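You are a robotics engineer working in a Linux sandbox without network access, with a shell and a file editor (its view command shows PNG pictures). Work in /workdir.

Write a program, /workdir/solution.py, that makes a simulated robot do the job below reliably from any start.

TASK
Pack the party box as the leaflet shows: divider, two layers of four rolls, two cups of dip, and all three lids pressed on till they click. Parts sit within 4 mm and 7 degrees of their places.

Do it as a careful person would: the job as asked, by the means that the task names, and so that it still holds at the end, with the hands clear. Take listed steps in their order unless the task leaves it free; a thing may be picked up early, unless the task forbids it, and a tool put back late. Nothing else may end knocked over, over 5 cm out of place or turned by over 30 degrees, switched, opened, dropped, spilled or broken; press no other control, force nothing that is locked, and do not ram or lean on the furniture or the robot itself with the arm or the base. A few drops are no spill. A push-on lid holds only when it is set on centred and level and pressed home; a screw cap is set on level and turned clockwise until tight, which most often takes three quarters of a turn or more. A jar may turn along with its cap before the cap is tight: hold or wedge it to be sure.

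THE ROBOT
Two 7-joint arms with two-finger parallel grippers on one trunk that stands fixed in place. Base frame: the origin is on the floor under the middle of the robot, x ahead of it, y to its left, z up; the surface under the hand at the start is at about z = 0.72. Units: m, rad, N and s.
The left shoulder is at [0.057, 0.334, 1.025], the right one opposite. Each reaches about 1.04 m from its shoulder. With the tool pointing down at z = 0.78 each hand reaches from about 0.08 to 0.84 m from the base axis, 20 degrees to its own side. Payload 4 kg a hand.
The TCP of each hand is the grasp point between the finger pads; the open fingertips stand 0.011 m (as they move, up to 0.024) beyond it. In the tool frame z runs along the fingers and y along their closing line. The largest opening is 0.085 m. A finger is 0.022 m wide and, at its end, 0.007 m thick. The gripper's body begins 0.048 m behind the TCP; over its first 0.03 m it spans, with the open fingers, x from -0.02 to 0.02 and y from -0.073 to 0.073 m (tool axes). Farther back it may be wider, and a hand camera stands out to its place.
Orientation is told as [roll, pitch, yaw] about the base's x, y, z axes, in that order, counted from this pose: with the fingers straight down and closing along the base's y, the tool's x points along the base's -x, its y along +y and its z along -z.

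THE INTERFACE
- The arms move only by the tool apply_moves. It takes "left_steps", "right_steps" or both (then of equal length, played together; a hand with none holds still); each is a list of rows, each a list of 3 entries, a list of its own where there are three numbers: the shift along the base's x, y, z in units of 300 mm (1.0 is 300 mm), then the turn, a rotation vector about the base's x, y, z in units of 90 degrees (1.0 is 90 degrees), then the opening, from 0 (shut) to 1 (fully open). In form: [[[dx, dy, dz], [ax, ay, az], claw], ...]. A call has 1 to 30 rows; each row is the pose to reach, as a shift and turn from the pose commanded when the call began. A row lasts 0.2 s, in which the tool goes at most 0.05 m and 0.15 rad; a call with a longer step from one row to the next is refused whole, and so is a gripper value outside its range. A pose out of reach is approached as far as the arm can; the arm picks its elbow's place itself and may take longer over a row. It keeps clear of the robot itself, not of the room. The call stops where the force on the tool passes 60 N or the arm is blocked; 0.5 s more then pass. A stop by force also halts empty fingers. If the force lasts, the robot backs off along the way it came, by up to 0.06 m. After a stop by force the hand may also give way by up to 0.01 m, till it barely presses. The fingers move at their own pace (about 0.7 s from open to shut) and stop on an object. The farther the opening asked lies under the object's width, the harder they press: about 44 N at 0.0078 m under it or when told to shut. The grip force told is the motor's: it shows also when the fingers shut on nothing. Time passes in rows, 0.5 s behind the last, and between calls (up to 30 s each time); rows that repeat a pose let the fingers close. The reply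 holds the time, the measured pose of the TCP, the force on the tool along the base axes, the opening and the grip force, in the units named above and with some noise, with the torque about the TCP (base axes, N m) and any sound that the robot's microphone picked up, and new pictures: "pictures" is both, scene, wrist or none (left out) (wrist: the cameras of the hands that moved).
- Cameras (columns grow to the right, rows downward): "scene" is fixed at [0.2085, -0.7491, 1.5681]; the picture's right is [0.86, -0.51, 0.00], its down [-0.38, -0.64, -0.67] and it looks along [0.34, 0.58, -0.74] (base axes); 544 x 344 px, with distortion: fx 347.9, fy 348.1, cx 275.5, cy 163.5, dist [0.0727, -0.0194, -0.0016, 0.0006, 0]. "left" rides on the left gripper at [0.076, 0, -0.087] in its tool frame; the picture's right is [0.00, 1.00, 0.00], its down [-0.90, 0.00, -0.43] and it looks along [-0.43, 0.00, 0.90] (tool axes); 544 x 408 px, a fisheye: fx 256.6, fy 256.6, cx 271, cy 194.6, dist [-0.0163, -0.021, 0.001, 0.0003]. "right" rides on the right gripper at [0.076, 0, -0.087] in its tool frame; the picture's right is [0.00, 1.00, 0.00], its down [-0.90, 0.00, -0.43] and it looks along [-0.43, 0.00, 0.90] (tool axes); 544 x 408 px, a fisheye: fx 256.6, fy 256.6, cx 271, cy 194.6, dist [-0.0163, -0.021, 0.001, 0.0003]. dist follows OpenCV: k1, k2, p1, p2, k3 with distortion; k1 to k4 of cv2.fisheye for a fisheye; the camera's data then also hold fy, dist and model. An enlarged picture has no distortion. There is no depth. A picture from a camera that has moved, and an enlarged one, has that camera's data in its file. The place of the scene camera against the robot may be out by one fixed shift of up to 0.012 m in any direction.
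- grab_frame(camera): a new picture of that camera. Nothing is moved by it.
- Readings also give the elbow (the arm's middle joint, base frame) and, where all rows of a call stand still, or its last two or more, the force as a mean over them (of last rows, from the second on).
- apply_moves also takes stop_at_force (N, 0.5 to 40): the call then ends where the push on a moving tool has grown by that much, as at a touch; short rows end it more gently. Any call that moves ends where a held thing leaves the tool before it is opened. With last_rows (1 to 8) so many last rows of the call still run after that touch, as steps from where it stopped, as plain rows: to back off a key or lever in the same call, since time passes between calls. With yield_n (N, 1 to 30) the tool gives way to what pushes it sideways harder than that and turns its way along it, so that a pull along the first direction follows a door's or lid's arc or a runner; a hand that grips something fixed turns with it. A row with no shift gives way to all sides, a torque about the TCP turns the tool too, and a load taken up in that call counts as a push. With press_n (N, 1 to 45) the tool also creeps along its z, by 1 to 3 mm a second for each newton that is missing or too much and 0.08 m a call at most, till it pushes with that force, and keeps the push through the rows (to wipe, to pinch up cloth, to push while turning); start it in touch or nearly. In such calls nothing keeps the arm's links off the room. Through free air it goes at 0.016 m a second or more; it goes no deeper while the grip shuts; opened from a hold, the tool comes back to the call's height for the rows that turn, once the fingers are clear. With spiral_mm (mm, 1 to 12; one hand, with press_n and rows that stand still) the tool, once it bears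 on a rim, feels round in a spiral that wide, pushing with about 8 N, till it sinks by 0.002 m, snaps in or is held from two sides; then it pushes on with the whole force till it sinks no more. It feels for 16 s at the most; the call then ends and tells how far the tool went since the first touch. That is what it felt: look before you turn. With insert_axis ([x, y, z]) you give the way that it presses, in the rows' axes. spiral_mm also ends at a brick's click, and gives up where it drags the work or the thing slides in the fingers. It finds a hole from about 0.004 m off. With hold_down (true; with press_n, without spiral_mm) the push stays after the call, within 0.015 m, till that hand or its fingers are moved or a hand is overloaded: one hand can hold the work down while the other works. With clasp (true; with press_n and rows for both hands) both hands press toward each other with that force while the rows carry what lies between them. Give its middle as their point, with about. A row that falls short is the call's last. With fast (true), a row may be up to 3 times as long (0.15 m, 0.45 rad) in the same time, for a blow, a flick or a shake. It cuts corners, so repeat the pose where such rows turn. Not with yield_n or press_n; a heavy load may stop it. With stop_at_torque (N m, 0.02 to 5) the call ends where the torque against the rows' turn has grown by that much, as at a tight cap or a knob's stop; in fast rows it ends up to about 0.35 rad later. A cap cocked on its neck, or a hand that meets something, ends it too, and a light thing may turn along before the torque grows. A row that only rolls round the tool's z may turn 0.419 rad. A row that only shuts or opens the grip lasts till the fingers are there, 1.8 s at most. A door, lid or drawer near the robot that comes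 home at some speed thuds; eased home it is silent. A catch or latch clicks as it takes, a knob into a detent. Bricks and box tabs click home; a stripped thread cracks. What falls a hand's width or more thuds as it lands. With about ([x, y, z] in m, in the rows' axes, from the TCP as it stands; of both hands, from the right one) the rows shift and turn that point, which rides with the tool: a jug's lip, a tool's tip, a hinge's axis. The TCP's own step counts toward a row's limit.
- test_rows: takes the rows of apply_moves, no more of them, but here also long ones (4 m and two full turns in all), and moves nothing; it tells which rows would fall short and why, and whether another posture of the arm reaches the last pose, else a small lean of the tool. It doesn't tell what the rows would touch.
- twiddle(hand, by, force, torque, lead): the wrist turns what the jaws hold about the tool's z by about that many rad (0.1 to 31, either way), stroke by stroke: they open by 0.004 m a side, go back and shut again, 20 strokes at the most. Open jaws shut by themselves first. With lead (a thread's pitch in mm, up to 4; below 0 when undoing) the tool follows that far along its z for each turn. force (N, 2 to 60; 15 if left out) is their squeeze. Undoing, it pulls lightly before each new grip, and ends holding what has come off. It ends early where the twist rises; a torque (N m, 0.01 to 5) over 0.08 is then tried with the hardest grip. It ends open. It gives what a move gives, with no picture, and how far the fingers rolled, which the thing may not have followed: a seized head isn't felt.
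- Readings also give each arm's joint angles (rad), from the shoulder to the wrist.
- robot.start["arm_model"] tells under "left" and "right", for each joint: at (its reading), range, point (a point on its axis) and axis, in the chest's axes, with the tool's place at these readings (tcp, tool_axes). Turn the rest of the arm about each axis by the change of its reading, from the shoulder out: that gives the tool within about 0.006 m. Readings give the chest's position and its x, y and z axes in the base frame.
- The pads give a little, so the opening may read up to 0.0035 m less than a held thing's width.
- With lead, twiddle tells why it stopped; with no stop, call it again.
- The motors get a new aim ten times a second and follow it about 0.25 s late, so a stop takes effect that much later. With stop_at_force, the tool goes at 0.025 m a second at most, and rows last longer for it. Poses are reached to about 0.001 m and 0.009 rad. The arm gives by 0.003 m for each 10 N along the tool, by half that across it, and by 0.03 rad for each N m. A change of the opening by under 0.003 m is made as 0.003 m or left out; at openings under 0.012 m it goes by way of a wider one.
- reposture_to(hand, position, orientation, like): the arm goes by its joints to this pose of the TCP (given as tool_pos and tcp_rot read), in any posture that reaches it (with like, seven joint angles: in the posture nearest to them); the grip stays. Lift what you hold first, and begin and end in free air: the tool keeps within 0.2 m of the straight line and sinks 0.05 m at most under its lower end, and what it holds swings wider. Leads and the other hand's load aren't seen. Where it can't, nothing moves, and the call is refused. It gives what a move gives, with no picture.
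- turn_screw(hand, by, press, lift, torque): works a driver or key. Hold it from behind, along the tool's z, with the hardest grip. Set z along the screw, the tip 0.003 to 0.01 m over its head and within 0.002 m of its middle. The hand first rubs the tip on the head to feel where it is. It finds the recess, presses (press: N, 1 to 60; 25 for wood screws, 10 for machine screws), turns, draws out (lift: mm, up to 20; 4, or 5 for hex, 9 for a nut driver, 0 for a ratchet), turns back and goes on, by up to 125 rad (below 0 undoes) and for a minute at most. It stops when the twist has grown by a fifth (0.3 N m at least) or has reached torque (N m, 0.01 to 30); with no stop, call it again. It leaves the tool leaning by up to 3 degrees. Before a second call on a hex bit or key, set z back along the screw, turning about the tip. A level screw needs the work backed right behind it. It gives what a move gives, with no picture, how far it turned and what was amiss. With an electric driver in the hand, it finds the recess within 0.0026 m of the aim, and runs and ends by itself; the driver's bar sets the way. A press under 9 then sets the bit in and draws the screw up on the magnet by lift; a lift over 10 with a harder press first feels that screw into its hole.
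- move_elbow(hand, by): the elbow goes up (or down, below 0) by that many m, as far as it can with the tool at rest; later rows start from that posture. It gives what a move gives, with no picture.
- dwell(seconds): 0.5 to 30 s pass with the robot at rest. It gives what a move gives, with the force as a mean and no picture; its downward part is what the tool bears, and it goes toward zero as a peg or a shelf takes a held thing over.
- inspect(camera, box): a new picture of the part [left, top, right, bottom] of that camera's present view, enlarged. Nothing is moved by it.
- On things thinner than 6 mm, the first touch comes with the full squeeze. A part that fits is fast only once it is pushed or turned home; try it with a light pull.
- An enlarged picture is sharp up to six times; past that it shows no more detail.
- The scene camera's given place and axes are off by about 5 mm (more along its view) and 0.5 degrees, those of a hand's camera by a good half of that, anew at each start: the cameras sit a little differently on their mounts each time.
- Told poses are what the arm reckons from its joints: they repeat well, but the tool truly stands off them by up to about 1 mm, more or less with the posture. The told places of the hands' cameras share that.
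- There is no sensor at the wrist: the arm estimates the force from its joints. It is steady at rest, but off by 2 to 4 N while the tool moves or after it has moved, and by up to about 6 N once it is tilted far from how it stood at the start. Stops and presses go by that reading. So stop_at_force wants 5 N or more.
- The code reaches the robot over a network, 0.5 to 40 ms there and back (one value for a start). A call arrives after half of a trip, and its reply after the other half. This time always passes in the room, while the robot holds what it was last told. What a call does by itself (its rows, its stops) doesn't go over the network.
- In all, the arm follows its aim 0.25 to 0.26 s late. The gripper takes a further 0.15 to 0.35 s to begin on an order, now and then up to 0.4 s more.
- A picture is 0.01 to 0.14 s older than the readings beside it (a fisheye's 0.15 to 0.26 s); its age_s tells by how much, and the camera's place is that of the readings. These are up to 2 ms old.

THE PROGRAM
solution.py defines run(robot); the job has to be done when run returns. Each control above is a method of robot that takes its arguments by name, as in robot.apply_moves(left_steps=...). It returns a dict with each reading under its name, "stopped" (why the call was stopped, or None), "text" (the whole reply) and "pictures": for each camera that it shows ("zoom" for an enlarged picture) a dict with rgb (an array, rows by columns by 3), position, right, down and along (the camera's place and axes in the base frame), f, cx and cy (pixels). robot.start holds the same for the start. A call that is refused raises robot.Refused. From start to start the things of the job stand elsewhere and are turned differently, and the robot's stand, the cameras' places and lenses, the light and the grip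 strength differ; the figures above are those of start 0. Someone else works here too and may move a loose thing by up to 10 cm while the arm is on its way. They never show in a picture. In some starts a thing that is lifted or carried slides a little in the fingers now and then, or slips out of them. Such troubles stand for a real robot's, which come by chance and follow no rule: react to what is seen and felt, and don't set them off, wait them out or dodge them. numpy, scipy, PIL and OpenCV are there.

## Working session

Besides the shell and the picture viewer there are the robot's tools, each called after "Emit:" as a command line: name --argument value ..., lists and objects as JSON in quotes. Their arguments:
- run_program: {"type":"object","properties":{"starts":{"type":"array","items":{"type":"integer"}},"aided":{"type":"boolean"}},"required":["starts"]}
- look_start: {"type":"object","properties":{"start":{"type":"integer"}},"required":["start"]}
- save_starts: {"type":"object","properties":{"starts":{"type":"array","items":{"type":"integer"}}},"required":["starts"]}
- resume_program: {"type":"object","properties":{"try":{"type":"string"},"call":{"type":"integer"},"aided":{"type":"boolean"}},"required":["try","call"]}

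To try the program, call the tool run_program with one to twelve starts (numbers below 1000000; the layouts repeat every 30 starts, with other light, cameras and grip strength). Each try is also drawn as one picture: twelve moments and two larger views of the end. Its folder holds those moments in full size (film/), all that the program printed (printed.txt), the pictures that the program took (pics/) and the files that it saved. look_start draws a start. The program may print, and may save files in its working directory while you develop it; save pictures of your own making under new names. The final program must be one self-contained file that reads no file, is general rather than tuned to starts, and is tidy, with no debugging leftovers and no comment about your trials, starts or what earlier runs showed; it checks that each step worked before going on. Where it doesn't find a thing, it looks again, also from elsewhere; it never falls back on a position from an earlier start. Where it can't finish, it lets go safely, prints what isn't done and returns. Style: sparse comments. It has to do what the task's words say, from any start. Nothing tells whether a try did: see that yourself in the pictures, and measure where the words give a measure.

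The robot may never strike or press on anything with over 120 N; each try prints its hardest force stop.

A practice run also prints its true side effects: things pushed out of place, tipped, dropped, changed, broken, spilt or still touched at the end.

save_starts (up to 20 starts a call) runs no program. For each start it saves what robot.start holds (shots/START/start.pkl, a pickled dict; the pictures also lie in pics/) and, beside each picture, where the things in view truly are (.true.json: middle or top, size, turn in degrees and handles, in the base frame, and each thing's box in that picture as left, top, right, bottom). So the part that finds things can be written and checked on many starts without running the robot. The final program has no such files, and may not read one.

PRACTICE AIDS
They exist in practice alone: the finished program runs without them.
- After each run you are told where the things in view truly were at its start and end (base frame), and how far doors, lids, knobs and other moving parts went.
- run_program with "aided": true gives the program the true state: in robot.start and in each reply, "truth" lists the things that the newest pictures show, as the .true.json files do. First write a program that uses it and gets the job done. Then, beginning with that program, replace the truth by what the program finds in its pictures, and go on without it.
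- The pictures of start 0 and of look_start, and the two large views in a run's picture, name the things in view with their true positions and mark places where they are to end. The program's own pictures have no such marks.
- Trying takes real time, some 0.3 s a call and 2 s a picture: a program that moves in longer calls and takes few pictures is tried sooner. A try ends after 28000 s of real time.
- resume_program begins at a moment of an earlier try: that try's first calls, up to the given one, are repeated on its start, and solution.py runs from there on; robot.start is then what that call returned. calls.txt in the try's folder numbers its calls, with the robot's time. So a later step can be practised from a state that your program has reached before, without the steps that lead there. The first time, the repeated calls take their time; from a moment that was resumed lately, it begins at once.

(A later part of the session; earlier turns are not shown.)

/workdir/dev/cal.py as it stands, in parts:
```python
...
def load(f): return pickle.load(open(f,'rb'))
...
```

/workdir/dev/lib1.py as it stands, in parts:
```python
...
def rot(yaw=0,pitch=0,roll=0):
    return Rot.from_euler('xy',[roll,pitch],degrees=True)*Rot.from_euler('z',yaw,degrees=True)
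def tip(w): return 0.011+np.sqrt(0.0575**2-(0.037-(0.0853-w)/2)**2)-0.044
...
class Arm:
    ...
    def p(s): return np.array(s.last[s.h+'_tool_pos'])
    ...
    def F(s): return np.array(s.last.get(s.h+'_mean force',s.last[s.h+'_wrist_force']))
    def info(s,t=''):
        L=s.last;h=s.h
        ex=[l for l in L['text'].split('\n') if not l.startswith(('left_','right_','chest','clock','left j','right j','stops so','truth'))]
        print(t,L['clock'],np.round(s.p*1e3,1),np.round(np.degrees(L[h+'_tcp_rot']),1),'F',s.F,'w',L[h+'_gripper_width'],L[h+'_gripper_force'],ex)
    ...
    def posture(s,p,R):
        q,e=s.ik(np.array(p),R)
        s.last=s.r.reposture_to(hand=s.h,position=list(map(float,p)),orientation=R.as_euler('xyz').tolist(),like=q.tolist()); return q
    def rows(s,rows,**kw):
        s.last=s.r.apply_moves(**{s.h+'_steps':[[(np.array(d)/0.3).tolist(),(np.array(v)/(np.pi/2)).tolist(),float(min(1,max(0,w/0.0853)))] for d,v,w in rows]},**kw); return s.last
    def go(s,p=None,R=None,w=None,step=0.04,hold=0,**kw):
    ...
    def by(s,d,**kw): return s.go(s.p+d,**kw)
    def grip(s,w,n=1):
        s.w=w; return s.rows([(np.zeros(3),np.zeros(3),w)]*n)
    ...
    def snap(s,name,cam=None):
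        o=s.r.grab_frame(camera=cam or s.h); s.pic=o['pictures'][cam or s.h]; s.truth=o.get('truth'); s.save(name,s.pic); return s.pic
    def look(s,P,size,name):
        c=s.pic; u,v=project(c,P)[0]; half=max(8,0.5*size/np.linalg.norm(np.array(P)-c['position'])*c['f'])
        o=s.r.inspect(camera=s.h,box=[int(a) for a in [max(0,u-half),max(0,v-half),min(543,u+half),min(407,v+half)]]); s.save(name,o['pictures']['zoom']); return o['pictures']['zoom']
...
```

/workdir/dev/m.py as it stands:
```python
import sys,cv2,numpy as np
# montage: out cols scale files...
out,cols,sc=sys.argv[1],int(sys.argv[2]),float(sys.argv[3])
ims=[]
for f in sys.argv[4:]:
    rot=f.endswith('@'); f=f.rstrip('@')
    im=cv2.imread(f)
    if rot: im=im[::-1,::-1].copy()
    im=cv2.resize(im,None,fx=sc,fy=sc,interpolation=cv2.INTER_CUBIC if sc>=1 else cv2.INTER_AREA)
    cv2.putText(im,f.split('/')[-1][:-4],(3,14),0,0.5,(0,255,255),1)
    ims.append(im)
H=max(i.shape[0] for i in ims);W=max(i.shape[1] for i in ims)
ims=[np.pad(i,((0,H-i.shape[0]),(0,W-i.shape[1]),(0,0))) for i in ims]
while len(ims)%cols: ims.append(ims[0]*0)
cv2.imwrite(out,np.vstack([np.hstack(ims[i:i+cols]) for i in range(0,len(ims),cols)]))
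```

View /workdir/pics/m.png

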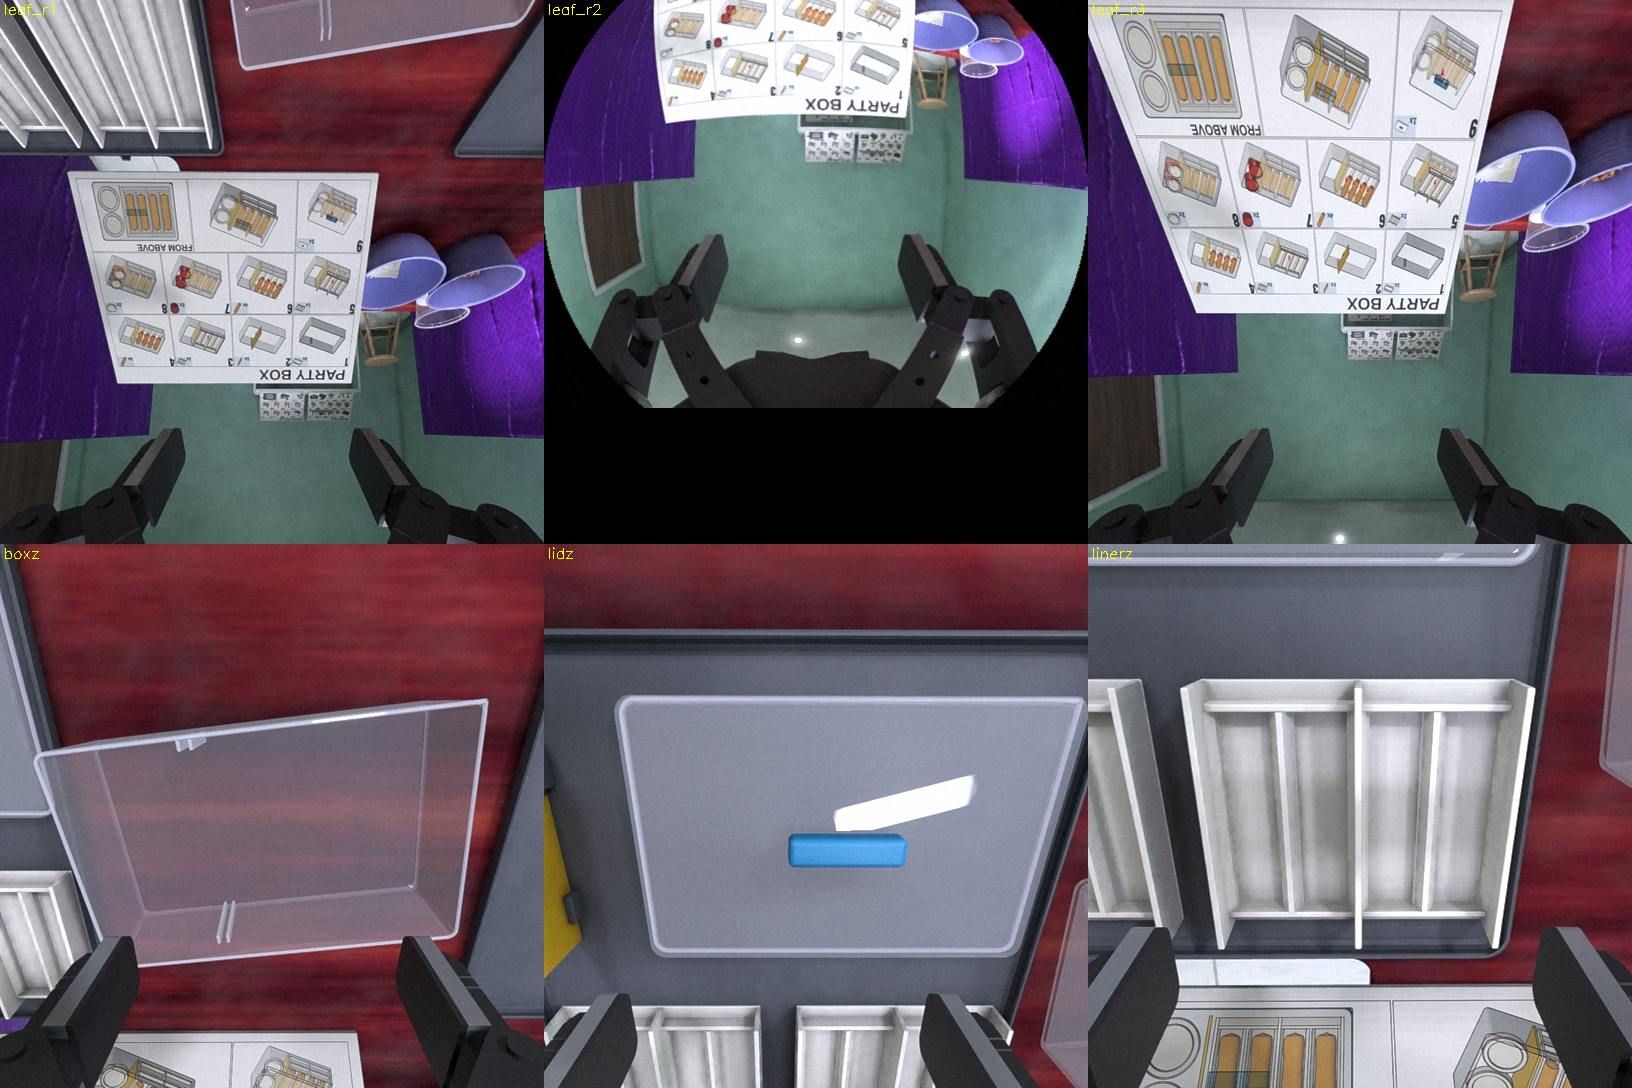

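```bash
cd /workdir; cat dev/lib1.py > solution.py; cat >> solution.py <<'E'

def run(robot):
    L,R=Arm(robot,'left'),Arm(robot,'right')
    R.go([0.45,-0.3,1.05]); L.posture([0.47,0.2,0.95],rot(180)); a=L; Y=rot(90)
    def tr(n,P,pic=True):
        a.snap(n)
        if pic: a.look(P,0.09,n+'z')
        T=[t for t in a.truth if 'cup' in t['name'] and np.hypot(t['centre'][0]-P[0],t['centre'][1]-P[1])<0.03]
        print(n,[(t['name'],t['centre'],t['tilt'],t['foot_top_z']) for t in T]); return T
    def fine(p,R=Y):
        a.go(p,R,hold=2); a.go(p,R,hold=1)
    def pick(x,y,ztip,w):
        a.go([x,y,0.82],Y,w=0.066); fine([x,y,ztip+tip(0.056)],Y); a.grip(0.059); a.grip(w,2); a.go([x,y,0.82],Y)
    def press(C,top):
        a.go([C[0],C[1],0.81],Y,w=0.02); fine([C[0],C[1],top+0.002+tip(0.02)],Y); a.info('above')
        for i in range(22):
            a.rows([([0,0,-0.0015],[0,0,0],0.02)]*2); a.info('press')
            if 'click' in a.last['text'] or abs(a.F[2])>45: break
        a.by([0,0,0.05],w=0.07,hold=3); tr('pressed%.0f'%(C[1]*1e3),C)
    for C,lid,trials in (([0.468,0.196,0.76],(0.468,0.123,0.7295),[(0,0.001),(0,0.019),(0.001,0.019),(-0.001,0.019)]),([0.468,0.269,0.76],(0.468,0.05,0.7295),[(0.002,0.019),(-0.002,0.019),(0.003,0.019),(0.004,0.019)])):
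        C=np.array(C)
        for off,h in trials:
            pick(*lid,0.0545)
            a.go([C[0]+off,C[1],0.82],Y); fine([C[0]+off,C[1],0.7655+h+tip(0.056)],Y); a.grip(0.06); a.grip(0.07); a.go([C[0],C[1],0.83],Y,hold=3)
            T=tr(f'o{off*1e3:.0f}_h{h*1e3:.0f}',C); l=[t for t in T if t['name']=='cup lid'][0]
            lid=(l['centre'][0],l['centre'][1],l['foot_top_z'][1]-0.0035)
            if l['tilt']>3: break
        press(C,l['foot_top_z'][1])
E
```

```text
(no output)
```

Emit:
run_program --starts '[0]' --aided true

```text
start 0: the program crashed; ended at 26 s after 16 calls; force stops 0; side effects: none; picture: runs/011_start0/film.png
truly, at the start (base frame, m): party box middle [0.577, -0.145, 0.751], turned -84.0 degrees; divider middle [0.505, -0.537, 0.751], turned -90.0 degrees; fluted liner middle [0.668, -0.345, 0.737], turned -90.0 degrees; fried party roll middle [0.667, 0.275, 0.734], turned 0.0 degrees; fried party roll middle [0.667, 0.22, 0.734], turned 0.0 degrees; fried party roll middle [0.667, 0.165, 0.734], turned 0.0 degrees; fried party roll middle [0.667, 0.11, 0.734], turned 0.0 degrees; fluted liner middle [0.668, -0.495, 0.737], turned -90.0 degrees; fried party roll middle [0.56, 0.275, 0.734], turned 0.0 degrees; fried party roll middle [0.56, 0.22, 0.734], turned 0.0 degrees; fried party roll middle [0.56, 0.165, 0.734], turned 0.0 degrees; fried party roll middle [0.56, 0.11, 0.734], turned 0.0 degrees; dip cup middle [0.468, 0.269, 0.742], turned -90.0 degrees; dip cup middle [0.468, 0.196, 0.742], turned -90.0 degrees; cup lid middle [0.468, 0.123, 0.728], turned -90.0 degrees; cup lid middle [0.468, 0.05, 0.728], turned -90.0 degrees
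truly, at the end (base frame, m): party box middle [0.577, -0.145, 0.751], turned -84.0 degrees; divider middle [0.505, -0.537, 0.751], turned -90.0 degrees; fluted liner middle [0.668, -0.345, 0.737], turned -90.0 degrees; fried party roll middle [0.667, 0.275, 0.734], turned 0.0 degrees; fried party roll middle [0.667, 0.22, 0.734], turned 0.0 degrees; fried party roll middle [0.667, 0.165, 0.734], turned 0.0 degrees; fried party roll middle [0.667, 0.11, 0.734], turned 0.0 degrees; fluted liner middle [0.668, -0.495, 0.737], turned -90.0 degrees; fried party roll middle [0.56, 0.275, 0.734], turned 0.0 degrees; fried party roll middle [0.56, 0.22, 0.734], turned 0.0 degrees; fried party roll middle [0.56, 0.165, 0.734], turned 0.0 degrees; fried party roll middle [0.56, 0.11, 0.734], turned 0.0 degrees; dip cup middle [0.468, 0.269, 0.742], turned -90.0 degrees; dip cup middle [0.468, 0.196, 0.742], turned -90.0 degrees; cup lid middle [0.467, 0.129, 0.728], turned -100.0 degrees; cup lid middle [0.468, 0.05, 0.728], turned -90.0 degrees
STOPPED stopped in row 2 (left hand): the held thing left the tool; the commanded pose is now the measured one
o0_h1 [('dip cup', [0.468, 0.196, 0.742], 0, [0.724, 0.76])]
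Traceback (most recent call last):
  File "solution.py", line 96, in run
    T=tr(f'o{off*1e3:.0f}_h{h*1e3:.0f}',C); l=[t for t in T if t['name']=='cup lid'][0]
                                              ~~~~~~~~~~~~~~~~~~~~~~~~~~~~~~~~~~~~~~^^^
IndexError: list index out of range
```

```bash
cd /workdir; cat runs/011_start0/calls.txt | cut -c1-260; cat runs/010_start0/calls.txt | head -14 | cut -c1-260
```

```text
1 1.7 s apply_moves
2 9.8 s reposture_to
3 12.8 s apply_moves
4 14.1 s apply_moves
5 15.0 s apply_moves
6 16.1 s apply_moves
7 17.6 s apply_moves
8 19.3 s apply_moves
9 20.2 s apply_moves
10 21.3 s apply_moves
11 22.2 s apply_moves
12 23.1 s apply_moves
13 24.3 s apply_moves
14 25.8 s apply_moves
15 25.8 s grab_frame
16 25.9 s inspect
1 2.5 s apply_moves
2 10.6 s reposture_to
3 13.5 s apply_moves
4 14.8 s apply_moves
5 15.7 s apply_moves
6 16.9 s apply_moves
7 18.4 s apply_moves
8 19.5 s apply_moves
9 20.4 s apply_moves
10 21.5 s apply_moves
11 22.4 s apply_moves
12 23.6 s apply_moves
13 24.7 s apply_moves
14 26.0 s apply_moves
```

View /workdir/runs/011_start0/film.png

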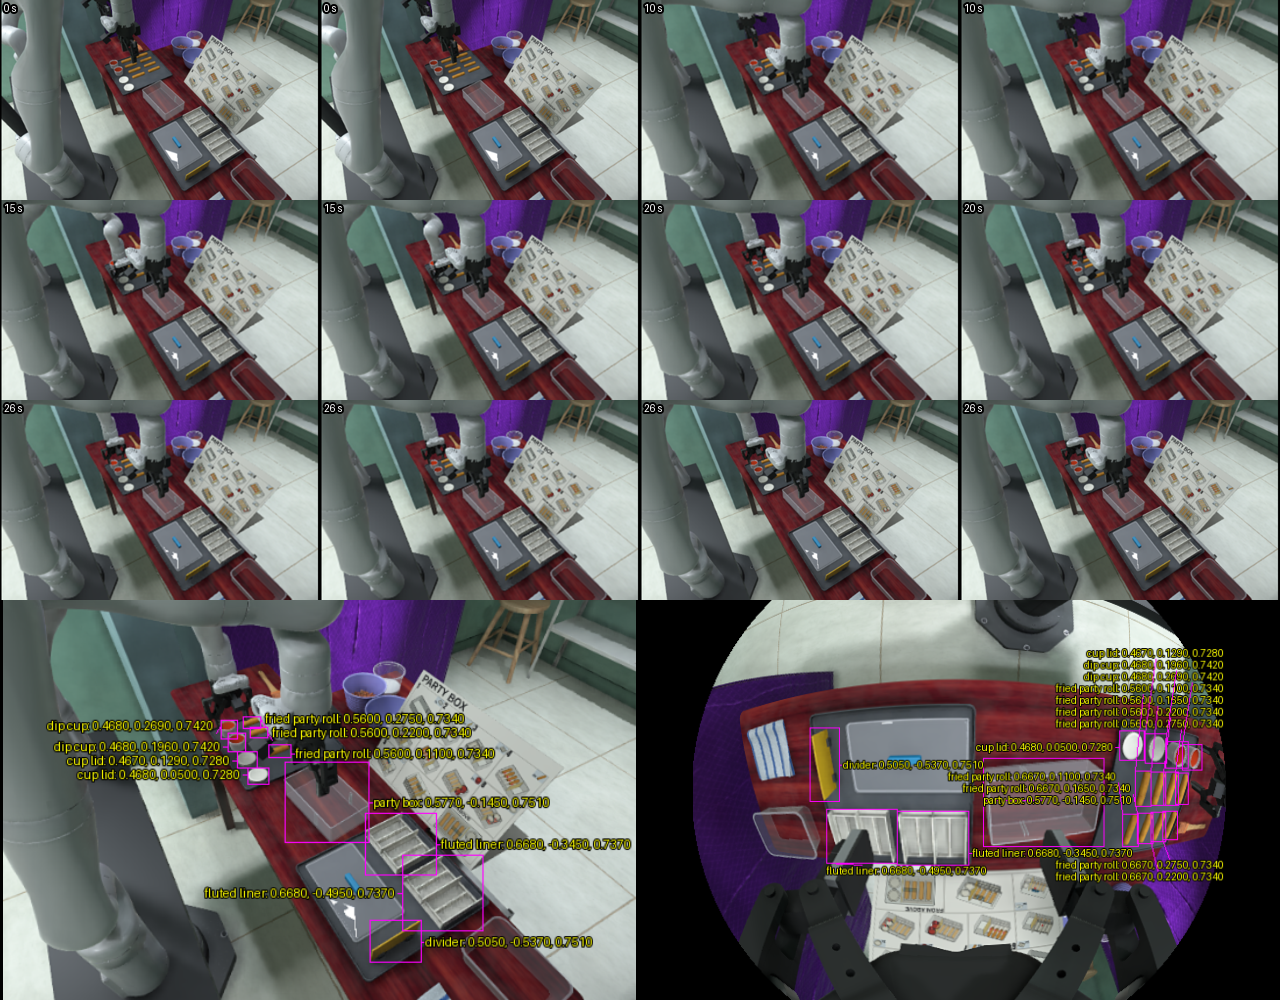

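```bash
cd /workdir; cat dev/lib1.py > solution.py; cat >> solution.py <<'E'

def run(robot):
    L,R=Arm(robot,'left'),Arm(robot,'right')
    R.go([0.45,-0.3,1.05]); L.posture([0.47,0.2,0.95],rot(180)); a=L; Y=rot(90)
    def tr(n,P,pic=True):
        a.snap(n)
        if pic: a.look(P,0.09,n+'z')
        T=[t for t in a.truth if 'cup' in t['name'] and np.hypot(t['centre'][0]-P[0],t['centre'][1]-P[1])<0.03]
        print(n,[(t['name'],t['centre'],t['tilt'],t['foot_top_z']) for t in T]); return T
    def fine(p,R=Y):
        a.go(p,R,hold=2); a.go(p,R,hold=1)
    def pick(x,y,ztip,w):
        for k in range(4):
            a.go([x,y,0.82],Y,w=0.066); fine([x,y,ztip+tip(0.056)],Y); a.grip(0.059); a.grip(w,2); a.info('grip'); a.go([x,y,0.82],Y); a.info('lift')
            if not a.last['stopped']: return
            a.go([x,y,0.83],Y,w=0.07,hold=3); l=[t for t in tr('lost',[x,y,0.73]) if t['name']=='cup lid'][0]; x,y=l['centre'][:2]
    def press(C,top):
        a.go([C[0],C[1],0.81],Y,w=0.02); fine([C[0],C[1],top+0.002+tip(0.02)],Y); a.info('above')
        for i in range(22):
            a.rows([([0,0,-0.0015],[0,0,0],0.02)]*2); a.info('press')
            if 'click' in a.last['text'] or abs(a.F[2])>45: break
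        a.by([0,0,0.05],w=0.07,hold=3); tr('pressed%.0f'%(C[1]*1e3),C)
    for C,lid,trials in (([0.468,0.196,0.76],(0.468,0.123,0.729),[(0,0.001),(0,0.019),(0.001,0.019),(-0.001,0.019)]),([0.468,0.269,0.76],(0.468,0.05,0.729),[(0.002,0.019),(-0.002,0.019),(0.003,0.019),(0.004,0.019)])):
        C=np.array(C)
        for off,h in trials:
            pick(*lid,0.0535)
            a.go([C[0]+off,C[1],0.82],Y); fine([C[0]+off,C[1],0.765+h+tip(0.056)],Y); a.grip(0.06); a.grip(0.07); a.go([C[0],C[1],0.83],Y,hold=3)
            T=tr(f'o{off*1e3:.0f}_h{h*1e3:.0f}',C); l=[t for t in T if t['name']=='cup lid'][0]
            lid=(l['centre'][0],l['centre'][1],l['foot_top_z'][1]-0.004)
            if l['tilt']>3: break
        press(C,l['foot_top_z'][1])
E
```

```text
(no output)
```

Emit:
run_program --starts '[0]' --aided true

```text
start 0: the program ran to its end; ended at 118 s after 113 calls; force stops 0; side effects: none; picture: runs/012_start0/film.png
truly, at the start (base frame, m): party box middle [0.577, -0.145, 0.751], turned -84.0 degrees; divider middle [0.505, -0.537, 0.751], turned -90.0 degrees; fluted liner middle [0.668, -0.345, 0.737], turned -90.0 degrees; fried party roll middle [0.667, 0.275, 0.734], turned 0.0 degrees; fried party roll middle [0.667, 0.22, 0.734], turned 0.0 degrees; fried party roll middle [0.667, 0.165, 0.734], turned 0.0 degrees; fried party roll middle [0.667, 0.11, 0.734], turned 0.0 degrees; fluted liner middle [0.668, -0.495, 0.737], turned -90.0 degrees; fried party roll middle [0.56, 0.275, 0.734], turned 0.0 degrees; fried party roll middle [0.56, 0.22, 0.734], turned 0.0 degrees; fried party roll middle [0.56, 0.165, 0.734], turned 0.0 degrees; fried party roll middle [0.56, 0.11, 0.734], turned 0.0 degrees;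 dip cup middle [0.468, 0.269, 0.742], turned -90.0 degrees; dip cup middle [0.468, 0.196, 0.742], turned -90.0 degrees; cup lid middle [0.468, 0.123, 0.728], turned -90.0 degrees; cup lid middle [0.468, 0.05, 0.728], turned -90.0 degrees
truly, at the end (base frame, m): party box middle [0.577, -0.145, 0.751], turned -84.0 degrees; divider middle [0.505, -0.537, 0.751], turned -90.0 degrees; fluted liner middle [0.668, -0.345, 0.737], turned -90.0 degrees; fried party roll middle [0.668, 0.275, 0.734], turned 0.0 degrees; fried party roll middle [0.668, 0.22, 0.734], turned 0.0 degrees; fried party roll middle [0.668, 0.165, 0.734], turned 0.0 degrees; fried party roll middle [0.668, 0.11, 0.734], turned 0.0 degrees; fluted liner middle [0.668, -0.495, 0.737], turned -90.0 degrees; fried party roll middle [0.561, 0.275, 0.734], turned 0.0 degrees; fried party roll middle [0.561, 0.22, 0.734], turned 0.0 degrees; fried party roll middle [0.561, 0.165, 0.734], turned 0.0 degrees; fried party roll middle [0.561, 0.11, 0.734], turned 0.0 degrees; dip cup middle [0.472, 0.268, 0.742], turned -90.0 degrees; dip cup middle [0.471, 0.195, 0.742], turned -90.0 degrees; cup lid middle [0.474, 0.202, 0.762], turned -87.0 degrees; cup lid middle [0.475, 0.271, 0.762], turned -87.0 degrees
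1.7] [-0.1  0.1 90.2] F [-6.   1.9 43.8] w 0.0208 5.2 []
press 75.2 [472.  194.4 791.7] [-0.2  0.2 90.2] F [-5.4  1.4 45.5] w 0.0208 5.2 []
pressed196 [('dip cup', [0.471, 0.195, 0.742], 0, [0.724, 0.76]), ('cup lid', [0.473, 0.202, 0.763], 14, [0.75, 0.775])]
grip 82.8 [468.1  49.9 749.6] [-0.2  0.2 89.9] F [-0.19  1.05 -1.67] w 0.0565 16.4 []
lift 83.9 [468.7  50.1 820.1] [ 0.2  0.  89.9] F [-0.8  0.7 -1.5] w 0.0565 16.4 []
o2_h19 [('dip cup', [0.468, 0.269, 0.742], 0, [0.724, 0.76]), ('cup lid', [0.472, 0.272, 0.762], 11, [0.75, 0.774])]
above 96.1 [468.  269.3 800.5] [ 0.   0.  90.3] F [-2.4  0.2 -0.2] w 0.0195 0.1 []
press 97.0 [468.7 269.3 799. ] [ 0.   0.  90.3] F [-1.9  0.6 -0.2] w 0.0195 0.2 []
press 98.0 [468.5 269.2 797.9] [ 0.   0.  90.3] F [-1.4  0.6 -0.4] w 0.0195 0.1 []
press 98.9 [468.4 269.  795.6] [ 0.1  0.  90.3] F [-1.7  0.7 -0.2] w 0.0195 0.1 []
press 99.8 [468.3 269.  795.1] [ 0.   0.  90.3] F [-1.9  1.1 -0.1] w 0.0195 0.0 []
press 100.8 [468.2 269.2 792.8] [ 0.   0.  90.3] F [-2.3  0.8  0. ] w 0.0195 0.0 []
press 101.7 [468.5 269.2 792.7] [ 0.   0.  90.3] F [-2.   0.9  1.8] w 0.02 0.5 []
press 102.6 [468.6 269.2 792.5] [ 0.   0.  90.3] F [-3.1  1.1  6.4] w 0.02 0.2 []
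press 103.5 [468.7 269.2 792.5] [ 0.   0.  90.3] F [-3.6  1.2  8.6] w 0.02 0.0 []
press 104.5 [468.9 269.1 792.5] [ 0.   0.  90.3] F [-3.9  1.4 10.9] w 0.02 0.5 []
press 105.4 [469.1 269.1 792.4] [ 0.   0.  90.3] F [-4.8  1.7 15. ] w 0.02 1.0 []
press 106.3 [469.2 269.1 792.3] [-0.1  0.1 90.3] F [-4.4  1.3 17.1] w 0.02 0.5 []
press 107.2 [469.4 269.  792.2] [-0.1  0.1 90.3] F [-5.2  1.4 21.2] w 0.02 1.6 []
press 108.1 [469.7 268.9 792.4] [-0.1  0.1 90.3] F [-5.6  1.5 23.5] w 0.0205 1.9 []
press 109.1 [469.8 268.7 792.4] [-0.1  0.  90.3] F [-5.5  2.7 25.7] w 0.0205 1.7 []
press 110.0 [470.4 268.6 791.9] [-0.1  0.  90.3] F [-6.9  1.8 29.9] w 0.0208 3.7 []
press 110.9 [470.4 268.5 791.8] [-0.2  0.  90.3] F [-5.9  2.5 31.8] w 0.0205 3.1 []
press 111.8 [470.8 268.4 791.8] [-0.2  0.  90.3] F [-6.6  2.8 35.8] w 0.0208 4.0 []
press 112.8 [471.  268.3 791.9] [-0.2 -0.1 90.3] F [-7.1  2.9 38. ] w 0.0208 4.1 []
press 114.2 [471.  268.2 791.9] [-0.3  0.1 90.3] F [-7.5  2.6 41.8] w 0.0195 11.4 []
press 115.1 [471.3 268.1 791.9] [-0.4  0.1 90.3] F [-7.4  2.6 43.7] w 0.0195 11.5 []
press 116.0 [471.7 267.7 792. ] [-0.4  0.  90.3] F [-8.5  2.7 47.9] w 0.0195 11.3 []
pressed269 [('dip cup', [0.472, 0.268, 0.742], 0, [0.724, 0.76]), ('cup lid', [0.475, 0.271, 0.762], 11, [0.75, 0.774])]
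```

```bash
cd /workdir; head -34 runs/012_start0/printed.txt; python3 dev/m.py pics/m.png 3 0.8 $(ls -tr runs/012_start0/*z.png)
```

```text
grip 17.6 [468.  123.1 749.3] [ 0.   0.  90.4] F [-2.57  1.19 -2.75] w 0.0565 20.9 []
lift 18.6 [468.  123.4 819.6] [ 0.   0.1 89.9] F [-1.2  0.2 -1.3] w 0.0565 20.9 []
o0_h1 [('dip cup', [0.468, 0.196, 0.742], 0, [0.724, 0.76]), ('cup lid', [0.468, 0.196, 0.76], 0, [0.755, 0.764])]
grip 31.1 [467.5 195.9 780. ] [-0.4  0.1 90.3] F [-0.46  1.32 -0.54] w 0.0565 16.8 []
lift 32.1 [468.  196.3 820.2] [ 0.1 -0.1 89.9] F [-0.2  2.8 -0.7] w 0.0565 16.8 []
o0_h19 [('dip cup', [0.468, 0.196, 0.742], 0, [0.724, 0.76]), ('cup lid', [0.468, 0.196, 0.76], 0, [0.755, 0.764])]
grip 44.5 [468.  195.7 780.9] [ 0.1  0.1 90.3] F [-2.13  0.5  -1.81] w 0.0565 16.3 []
lift 45.4 [468.2 195.4 819.5] [ 0.1  0.2 89.8] F [-1.  -0.2 -0.1] w 0.0565 16.9 []
o1_h19 [('dip cup', [0.468, 0.196, 0.742], 0, [0.724, 0.76]), ('cup lid', [0.471, 0.202, 0.763], 13, [0.749, 0.776])]
above 54.9 [468.6 195.8 801.9] [ 0.3  0.1 90.3] F [ 0.3 -1.7  0.1] w 0.0195 0.0 []
press 55.8 [468.8 195.8 800.8] [ 0.2  0.1 90.3] F [ 0.3 -1.6 -0.3] w 0.0195 0.2 []
press 56.7 [468.7 195.9 799.5] [ 0.3  0.1 90.3] F [ 0.4 -1.7 -0.4] w 0.0195 0.1 []
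press 57.6 [468.5 195.7 797.9] [ 0.3  0.1 90.3] F [-0.3 -0.8  0. ] w 0.0195 0.1 []
press 58.5 [468.7 195.7 796.8] [ 0.3  0.1 90.3] F [ 0.  -0.8  0.2] w 0.0195 0.0 []
press 59.5 [468.6 195.5 794.6] [ 0.3  0.1 90.3] F [-0.3 -1.2  0. ] w 0.0195 0.0 []
press 60.4 [468.7 195.8 793.5] [ 0.3  0.1 90.3] F [-0.2 -0.5  0.1] w 0.0195 0.1 []
press 61.3 [468.6 195.7 792.8] [ 0.2  0.1 90.3] F [-0.6 -0.1  3. ] w 0.0195 0.1 []
press 62.2 [468.6 195.7 792.7] [ 0.2  0.1 90.3] F [-1.1  0.   5.1] w 0.0195 0.5 []
press 63.2 [468.7 195.6 792.6] [ 0.2  0.1 90.3] F [-1.9  0.5  9.2] w 0.0195 0.1 []
press 64.1 [468.9 195.5 792.5] [ 0.2  0.1 90.3] F [-2.4  0.8 11.4] w 0.0195 0.9 []
press 65.0 [469.  195.5 792.4] [ 0.1  0.2 90.3] F [-2.4  0.5 15.3] w 0.0195 1.0 []
press 65.9 [469.1 195.4 792.4] [ 0.   0.1 90.3] F [-2.7  0.6 17.3] w 0.0195 1.6 []
press 66.9 [469.5 195.3 792.3] [ 0.   0.1 90.3] F [-3.1  0.8 19.4] w 0.02 1.4 []
press 67.8 [469.7 195.2 792.2] [ 0.   0.1 90.3] F [-4.   1.4 23.6] w 0.02 2.3 []
press 68.7 [469.9 195.2 792.2] [-0.1  0.2 90.3] F [-3.5  0.9 25.5] w 0.02 2.4 []
press 69.6 [470.4 195.3 791.9] [-0.1  0.1 90.3] F [-4.2  1.2 29.5] w 0.0205 3.4 []
press 70.6 [470.6 195.1 791.9] [-0.1  0.1 90.3] F [-4.6  1.4 31.7] w 0.0205 3.7 []
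press 71.5 [470.7 194.9 792. ] [ 0.   0.1 90.3] F [-5.4  1.7 35.8] w 0.0205 4.4 []
press 72.4 [470.9 194.8 792. ] [-0.1  0.1 90.3] F [-5.   1.4 37.7] w 0.0205 3.7 []
press 73.3 [471.5 194.7 791.7] [-0.1  0.1 90.3] F [-5.6  1.7 41.6] w 0.0208 5.3 []
press 74.3 [471.8 194.5 791.7] [-0.1  0.1 90.2] F [-6.   1.9 43.8] w 0.0208 5.2 []
press 75.2 [472.  194.4 791.7] [-0.2  0.2 90.2] F [-5.4  1.4 45.5] w 0.0208 5.2 []
pressed196 [('dip cup', [0.471, 0.195, 0.742], 0, [0.724, 0.76]), ('cup lid', [0.473, 0.202, 0.763], 14, [0.75, 0.775])]
grip 82.8 [468.1  49.9 749.6] [-0.2  0.2 89.9] F [-0.19  1.05 -1.67] w 0.0565 16.4 []
```

View /workdir/pics/m.png

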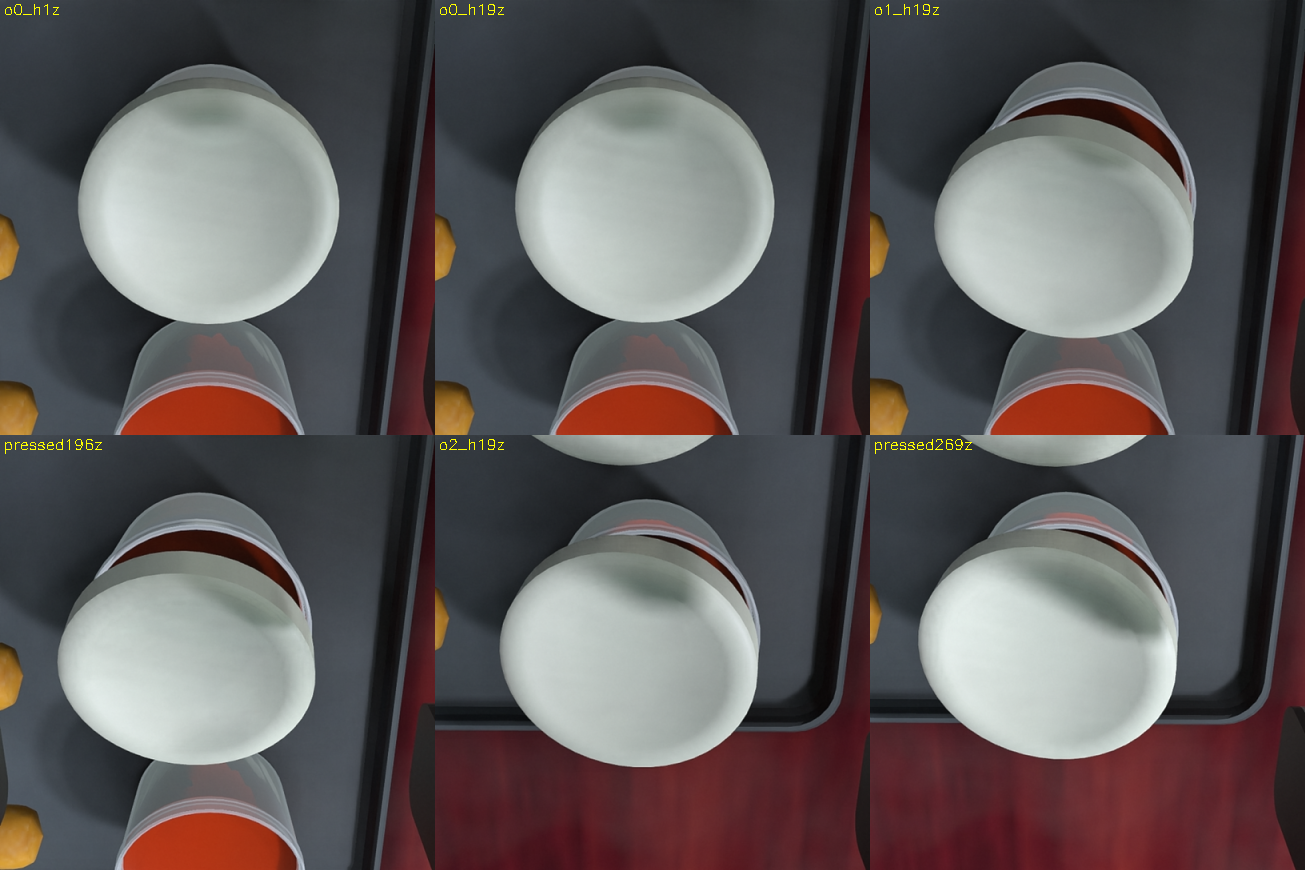

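```bash
cd /workdir; python3 - <<'E'
import pickle,json,numpy as np,glob
s=pickle.load(open('shots/0/start.pkl','rb'))
print([k for k in s])
for h in('left','right'):
    m=s['arm_model'][h]; print(h,m['range'])
print({k:(v if k!='rgb' else v.shape) for k,v in s['pictures']['left'].items()})
for i in range(30):
    T={}
    for f in glob.glob(f'shots/{i}/pics/*.true.json'):
        for t in json.load(open(f))['things']: T[(t['name'],tuple(t['centre']))]=t
    b=[t for t in T.values() if t['name']=='party box']; c=[t['centre'][:2] for t in T.values() if t['name']=='dip cup']; r=[t['centre'][:2] for t in T.values() if 'roll' in t['name']]
    dR=lambda p:np.hypot(p[0]-.057,p[1]+.334); dL=lambda p:np.hypot(p[0]-.057,p[1]-.334)
    b=b[0] if b else None
    print(i,b and (b['centre'][:2],b['yaw']),'R>cup %.3f'%max(map(dR,c)) if c else '','R>roll %.3f'%max(map(dR,r)) if r else '',len(r),'L>flute %.3f'%dL([b['centre'][0],b['centre'][1]-.013]) if b else '')
E
```

```text
['stopped', 'text', 'clock', 'left_tool_pos', 'left_tcp_rot', 'left_wrist_force', 'left_torque', 'left_gripper_width', 'left_gripper_force', 'left_joint angles', 'left_elbow', 'right_tool_pos', 'right_tcp_rot', 'right_wrist_force', 'right_torque', 'right_gripper_width', 'right_gripper_force', 'right_joint angles', 'right_elbow', 'chest position', 'chest axes', 'pictures', 'arm_model']
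left [[-3.05433, 3.05433], [-2.19911, 2.19911], [-3.05433, 3.05433], [0.03491, 2.53073], [-3.05433, 3.05433], [-2.04204, 2.04204], [-3.05433, 3.05433]]
right [[-3.05433, 3.05433], [-2.19911, 2.19911], [-3.05433, 3.05433], [0.03491, 2.53073], [-3.05433, 3.05433], [-2.04204, 2.04204], [-3.05433, 3.05433]]
{'position': array([0.4024, 0.2594, 1.1232]), 'right': array([-0.0021,  1.    , -0.0014]), 'down': array([0.9033, 0.0025, 0.429 ]), 'along': array([ 4.290e-01, -3.000e-04, -9.033e-01]), 'f': 256.6, 'cx': 271.0, 'cy': 194.6, 'fy': 256.6, 'dist': array([-0.0163, -0.021 ,  0.001 ,  0.0003]), 'model': 'fisheye', 'age_s': 0.193, 'rgb': (408, 544, 3)}
0 ([0.577, -0.145], -84.0) R>cup 0.730 R>roll 0.862 8 L>flute 0.716
1 ([0.435, -0.28], -90.0) R>cup 0.529 R>roll 0.651 8 L>flute 0.732
2 ([0.435, -0.13], -90.0) R>cup 0.663 R>roll 0.765 8 L>flute 0.609
3 ([0.385, -0.13], -90.0) R>cup 0.633 R>roll 0.728 8 L>flute 0.579
4 ([0.522, -0.181], -94.0) R>cup 0.638 R>roll 0.774 8 L>flute 0.704
5 ([0.425, -0.233], -85.0) R>cup 0.565 R>roll 0.691 8 L>flute 0.687
6 ([0.483, -0.234], -91.0) R>cup 0.585 R>roll 0.716 8 L>flute 0.720
7 ([0.517, -0.081], -86.0) R>cup 0.751 R>roll 0.873 8 L>flute 0.628
8 ([0.436, -0.247], -88.0) R>cup 0.573 R>roll 0.696 8 L>flute 0.705
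9 ([0.522, -0.188], -87.0) R>cup 0.660 R>roll 0.788 8 L>flute 0.709
10 ([0.419, -0.181], -93.0) R>cup 0.611 R>roll 0.724 8 L>flute 0.640
11 ([0.421, -0.185], -85.0) R>cup 0.603 R>roll 0.726 8 L>flute 0.645
12 ([0.383, -0.193], -94.0) R>cup 0.598 R>roll 0.697 8 L>flute 0.631
13 ([0.52, -0.136], -92.0) R>cup 0.689 R>roll 0.821 8 L>flute 0.669
14 ([0.583, -0.242], -93.0) R>cup 0.650 R>roll 0.794 8 L>flute 0.790
15 ([0.466, -0.249], -90.0) R>cup 0.590 R>roll 0.723 8 L>flute 0.723
16 ([0.476, -0.184], -94.0) R>cup 0.634 R>roll 0.757 8 L>flute 0.676
17 ([0.47, -0.144], -87.0) R>cup 0.678 R>roll 0.794 8 L>flute 0.642
18 ([0.485, -0.18], -90.0) R>cup 0.634 R>roll 0.757 8 L>flute 0.679
19 ([0.385, -0.18], -90.0) R>cup 0.599 R>roll 0.699 8 L>flute 0.621
20 ([0.535, -0.23], -90.0) R>cup 0.619 R>roll 0.757 8 L>flute 0.749
21 ([0.457, -0.192], -90.0) R>cup 0.638 R>roll 0.756 8 L>flute 0.671
22 ([0.559, -0.242], -97.0) R>cup 0.639 R>roll 0.787 8 L>flute 0.774
23 ([0.517, -0.244], -88.0) R>cup 0.619 R>roll 0.757 8 L>flute 0.749
24 ([0.43, -0.15], -90.0) R>cup 0.657 R>roll 0.763 8 L>flute 0.621
25 ([0.518, -0.088], -81.0) R>cup 0.746 R>roll 0.865 8 L>flute 0.634
26 ([0.535, -0.28], -90.0) R>cup 0.579 R>roll 0.724 8 L>flute 0.788
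27 ([0.43, -0.089], -90.0) R>cup 0.688 R>roll 0.792 8 L>flute 0.574
28 ([0.535, -0.18], -90.0) R>cup 0.665 R>roll 0.796 8 L>flute 0.711
29 ([0.384, -0.278], -93.0) R>cup 0.500 R>roll 0.615 8 L>flute 0.705
```

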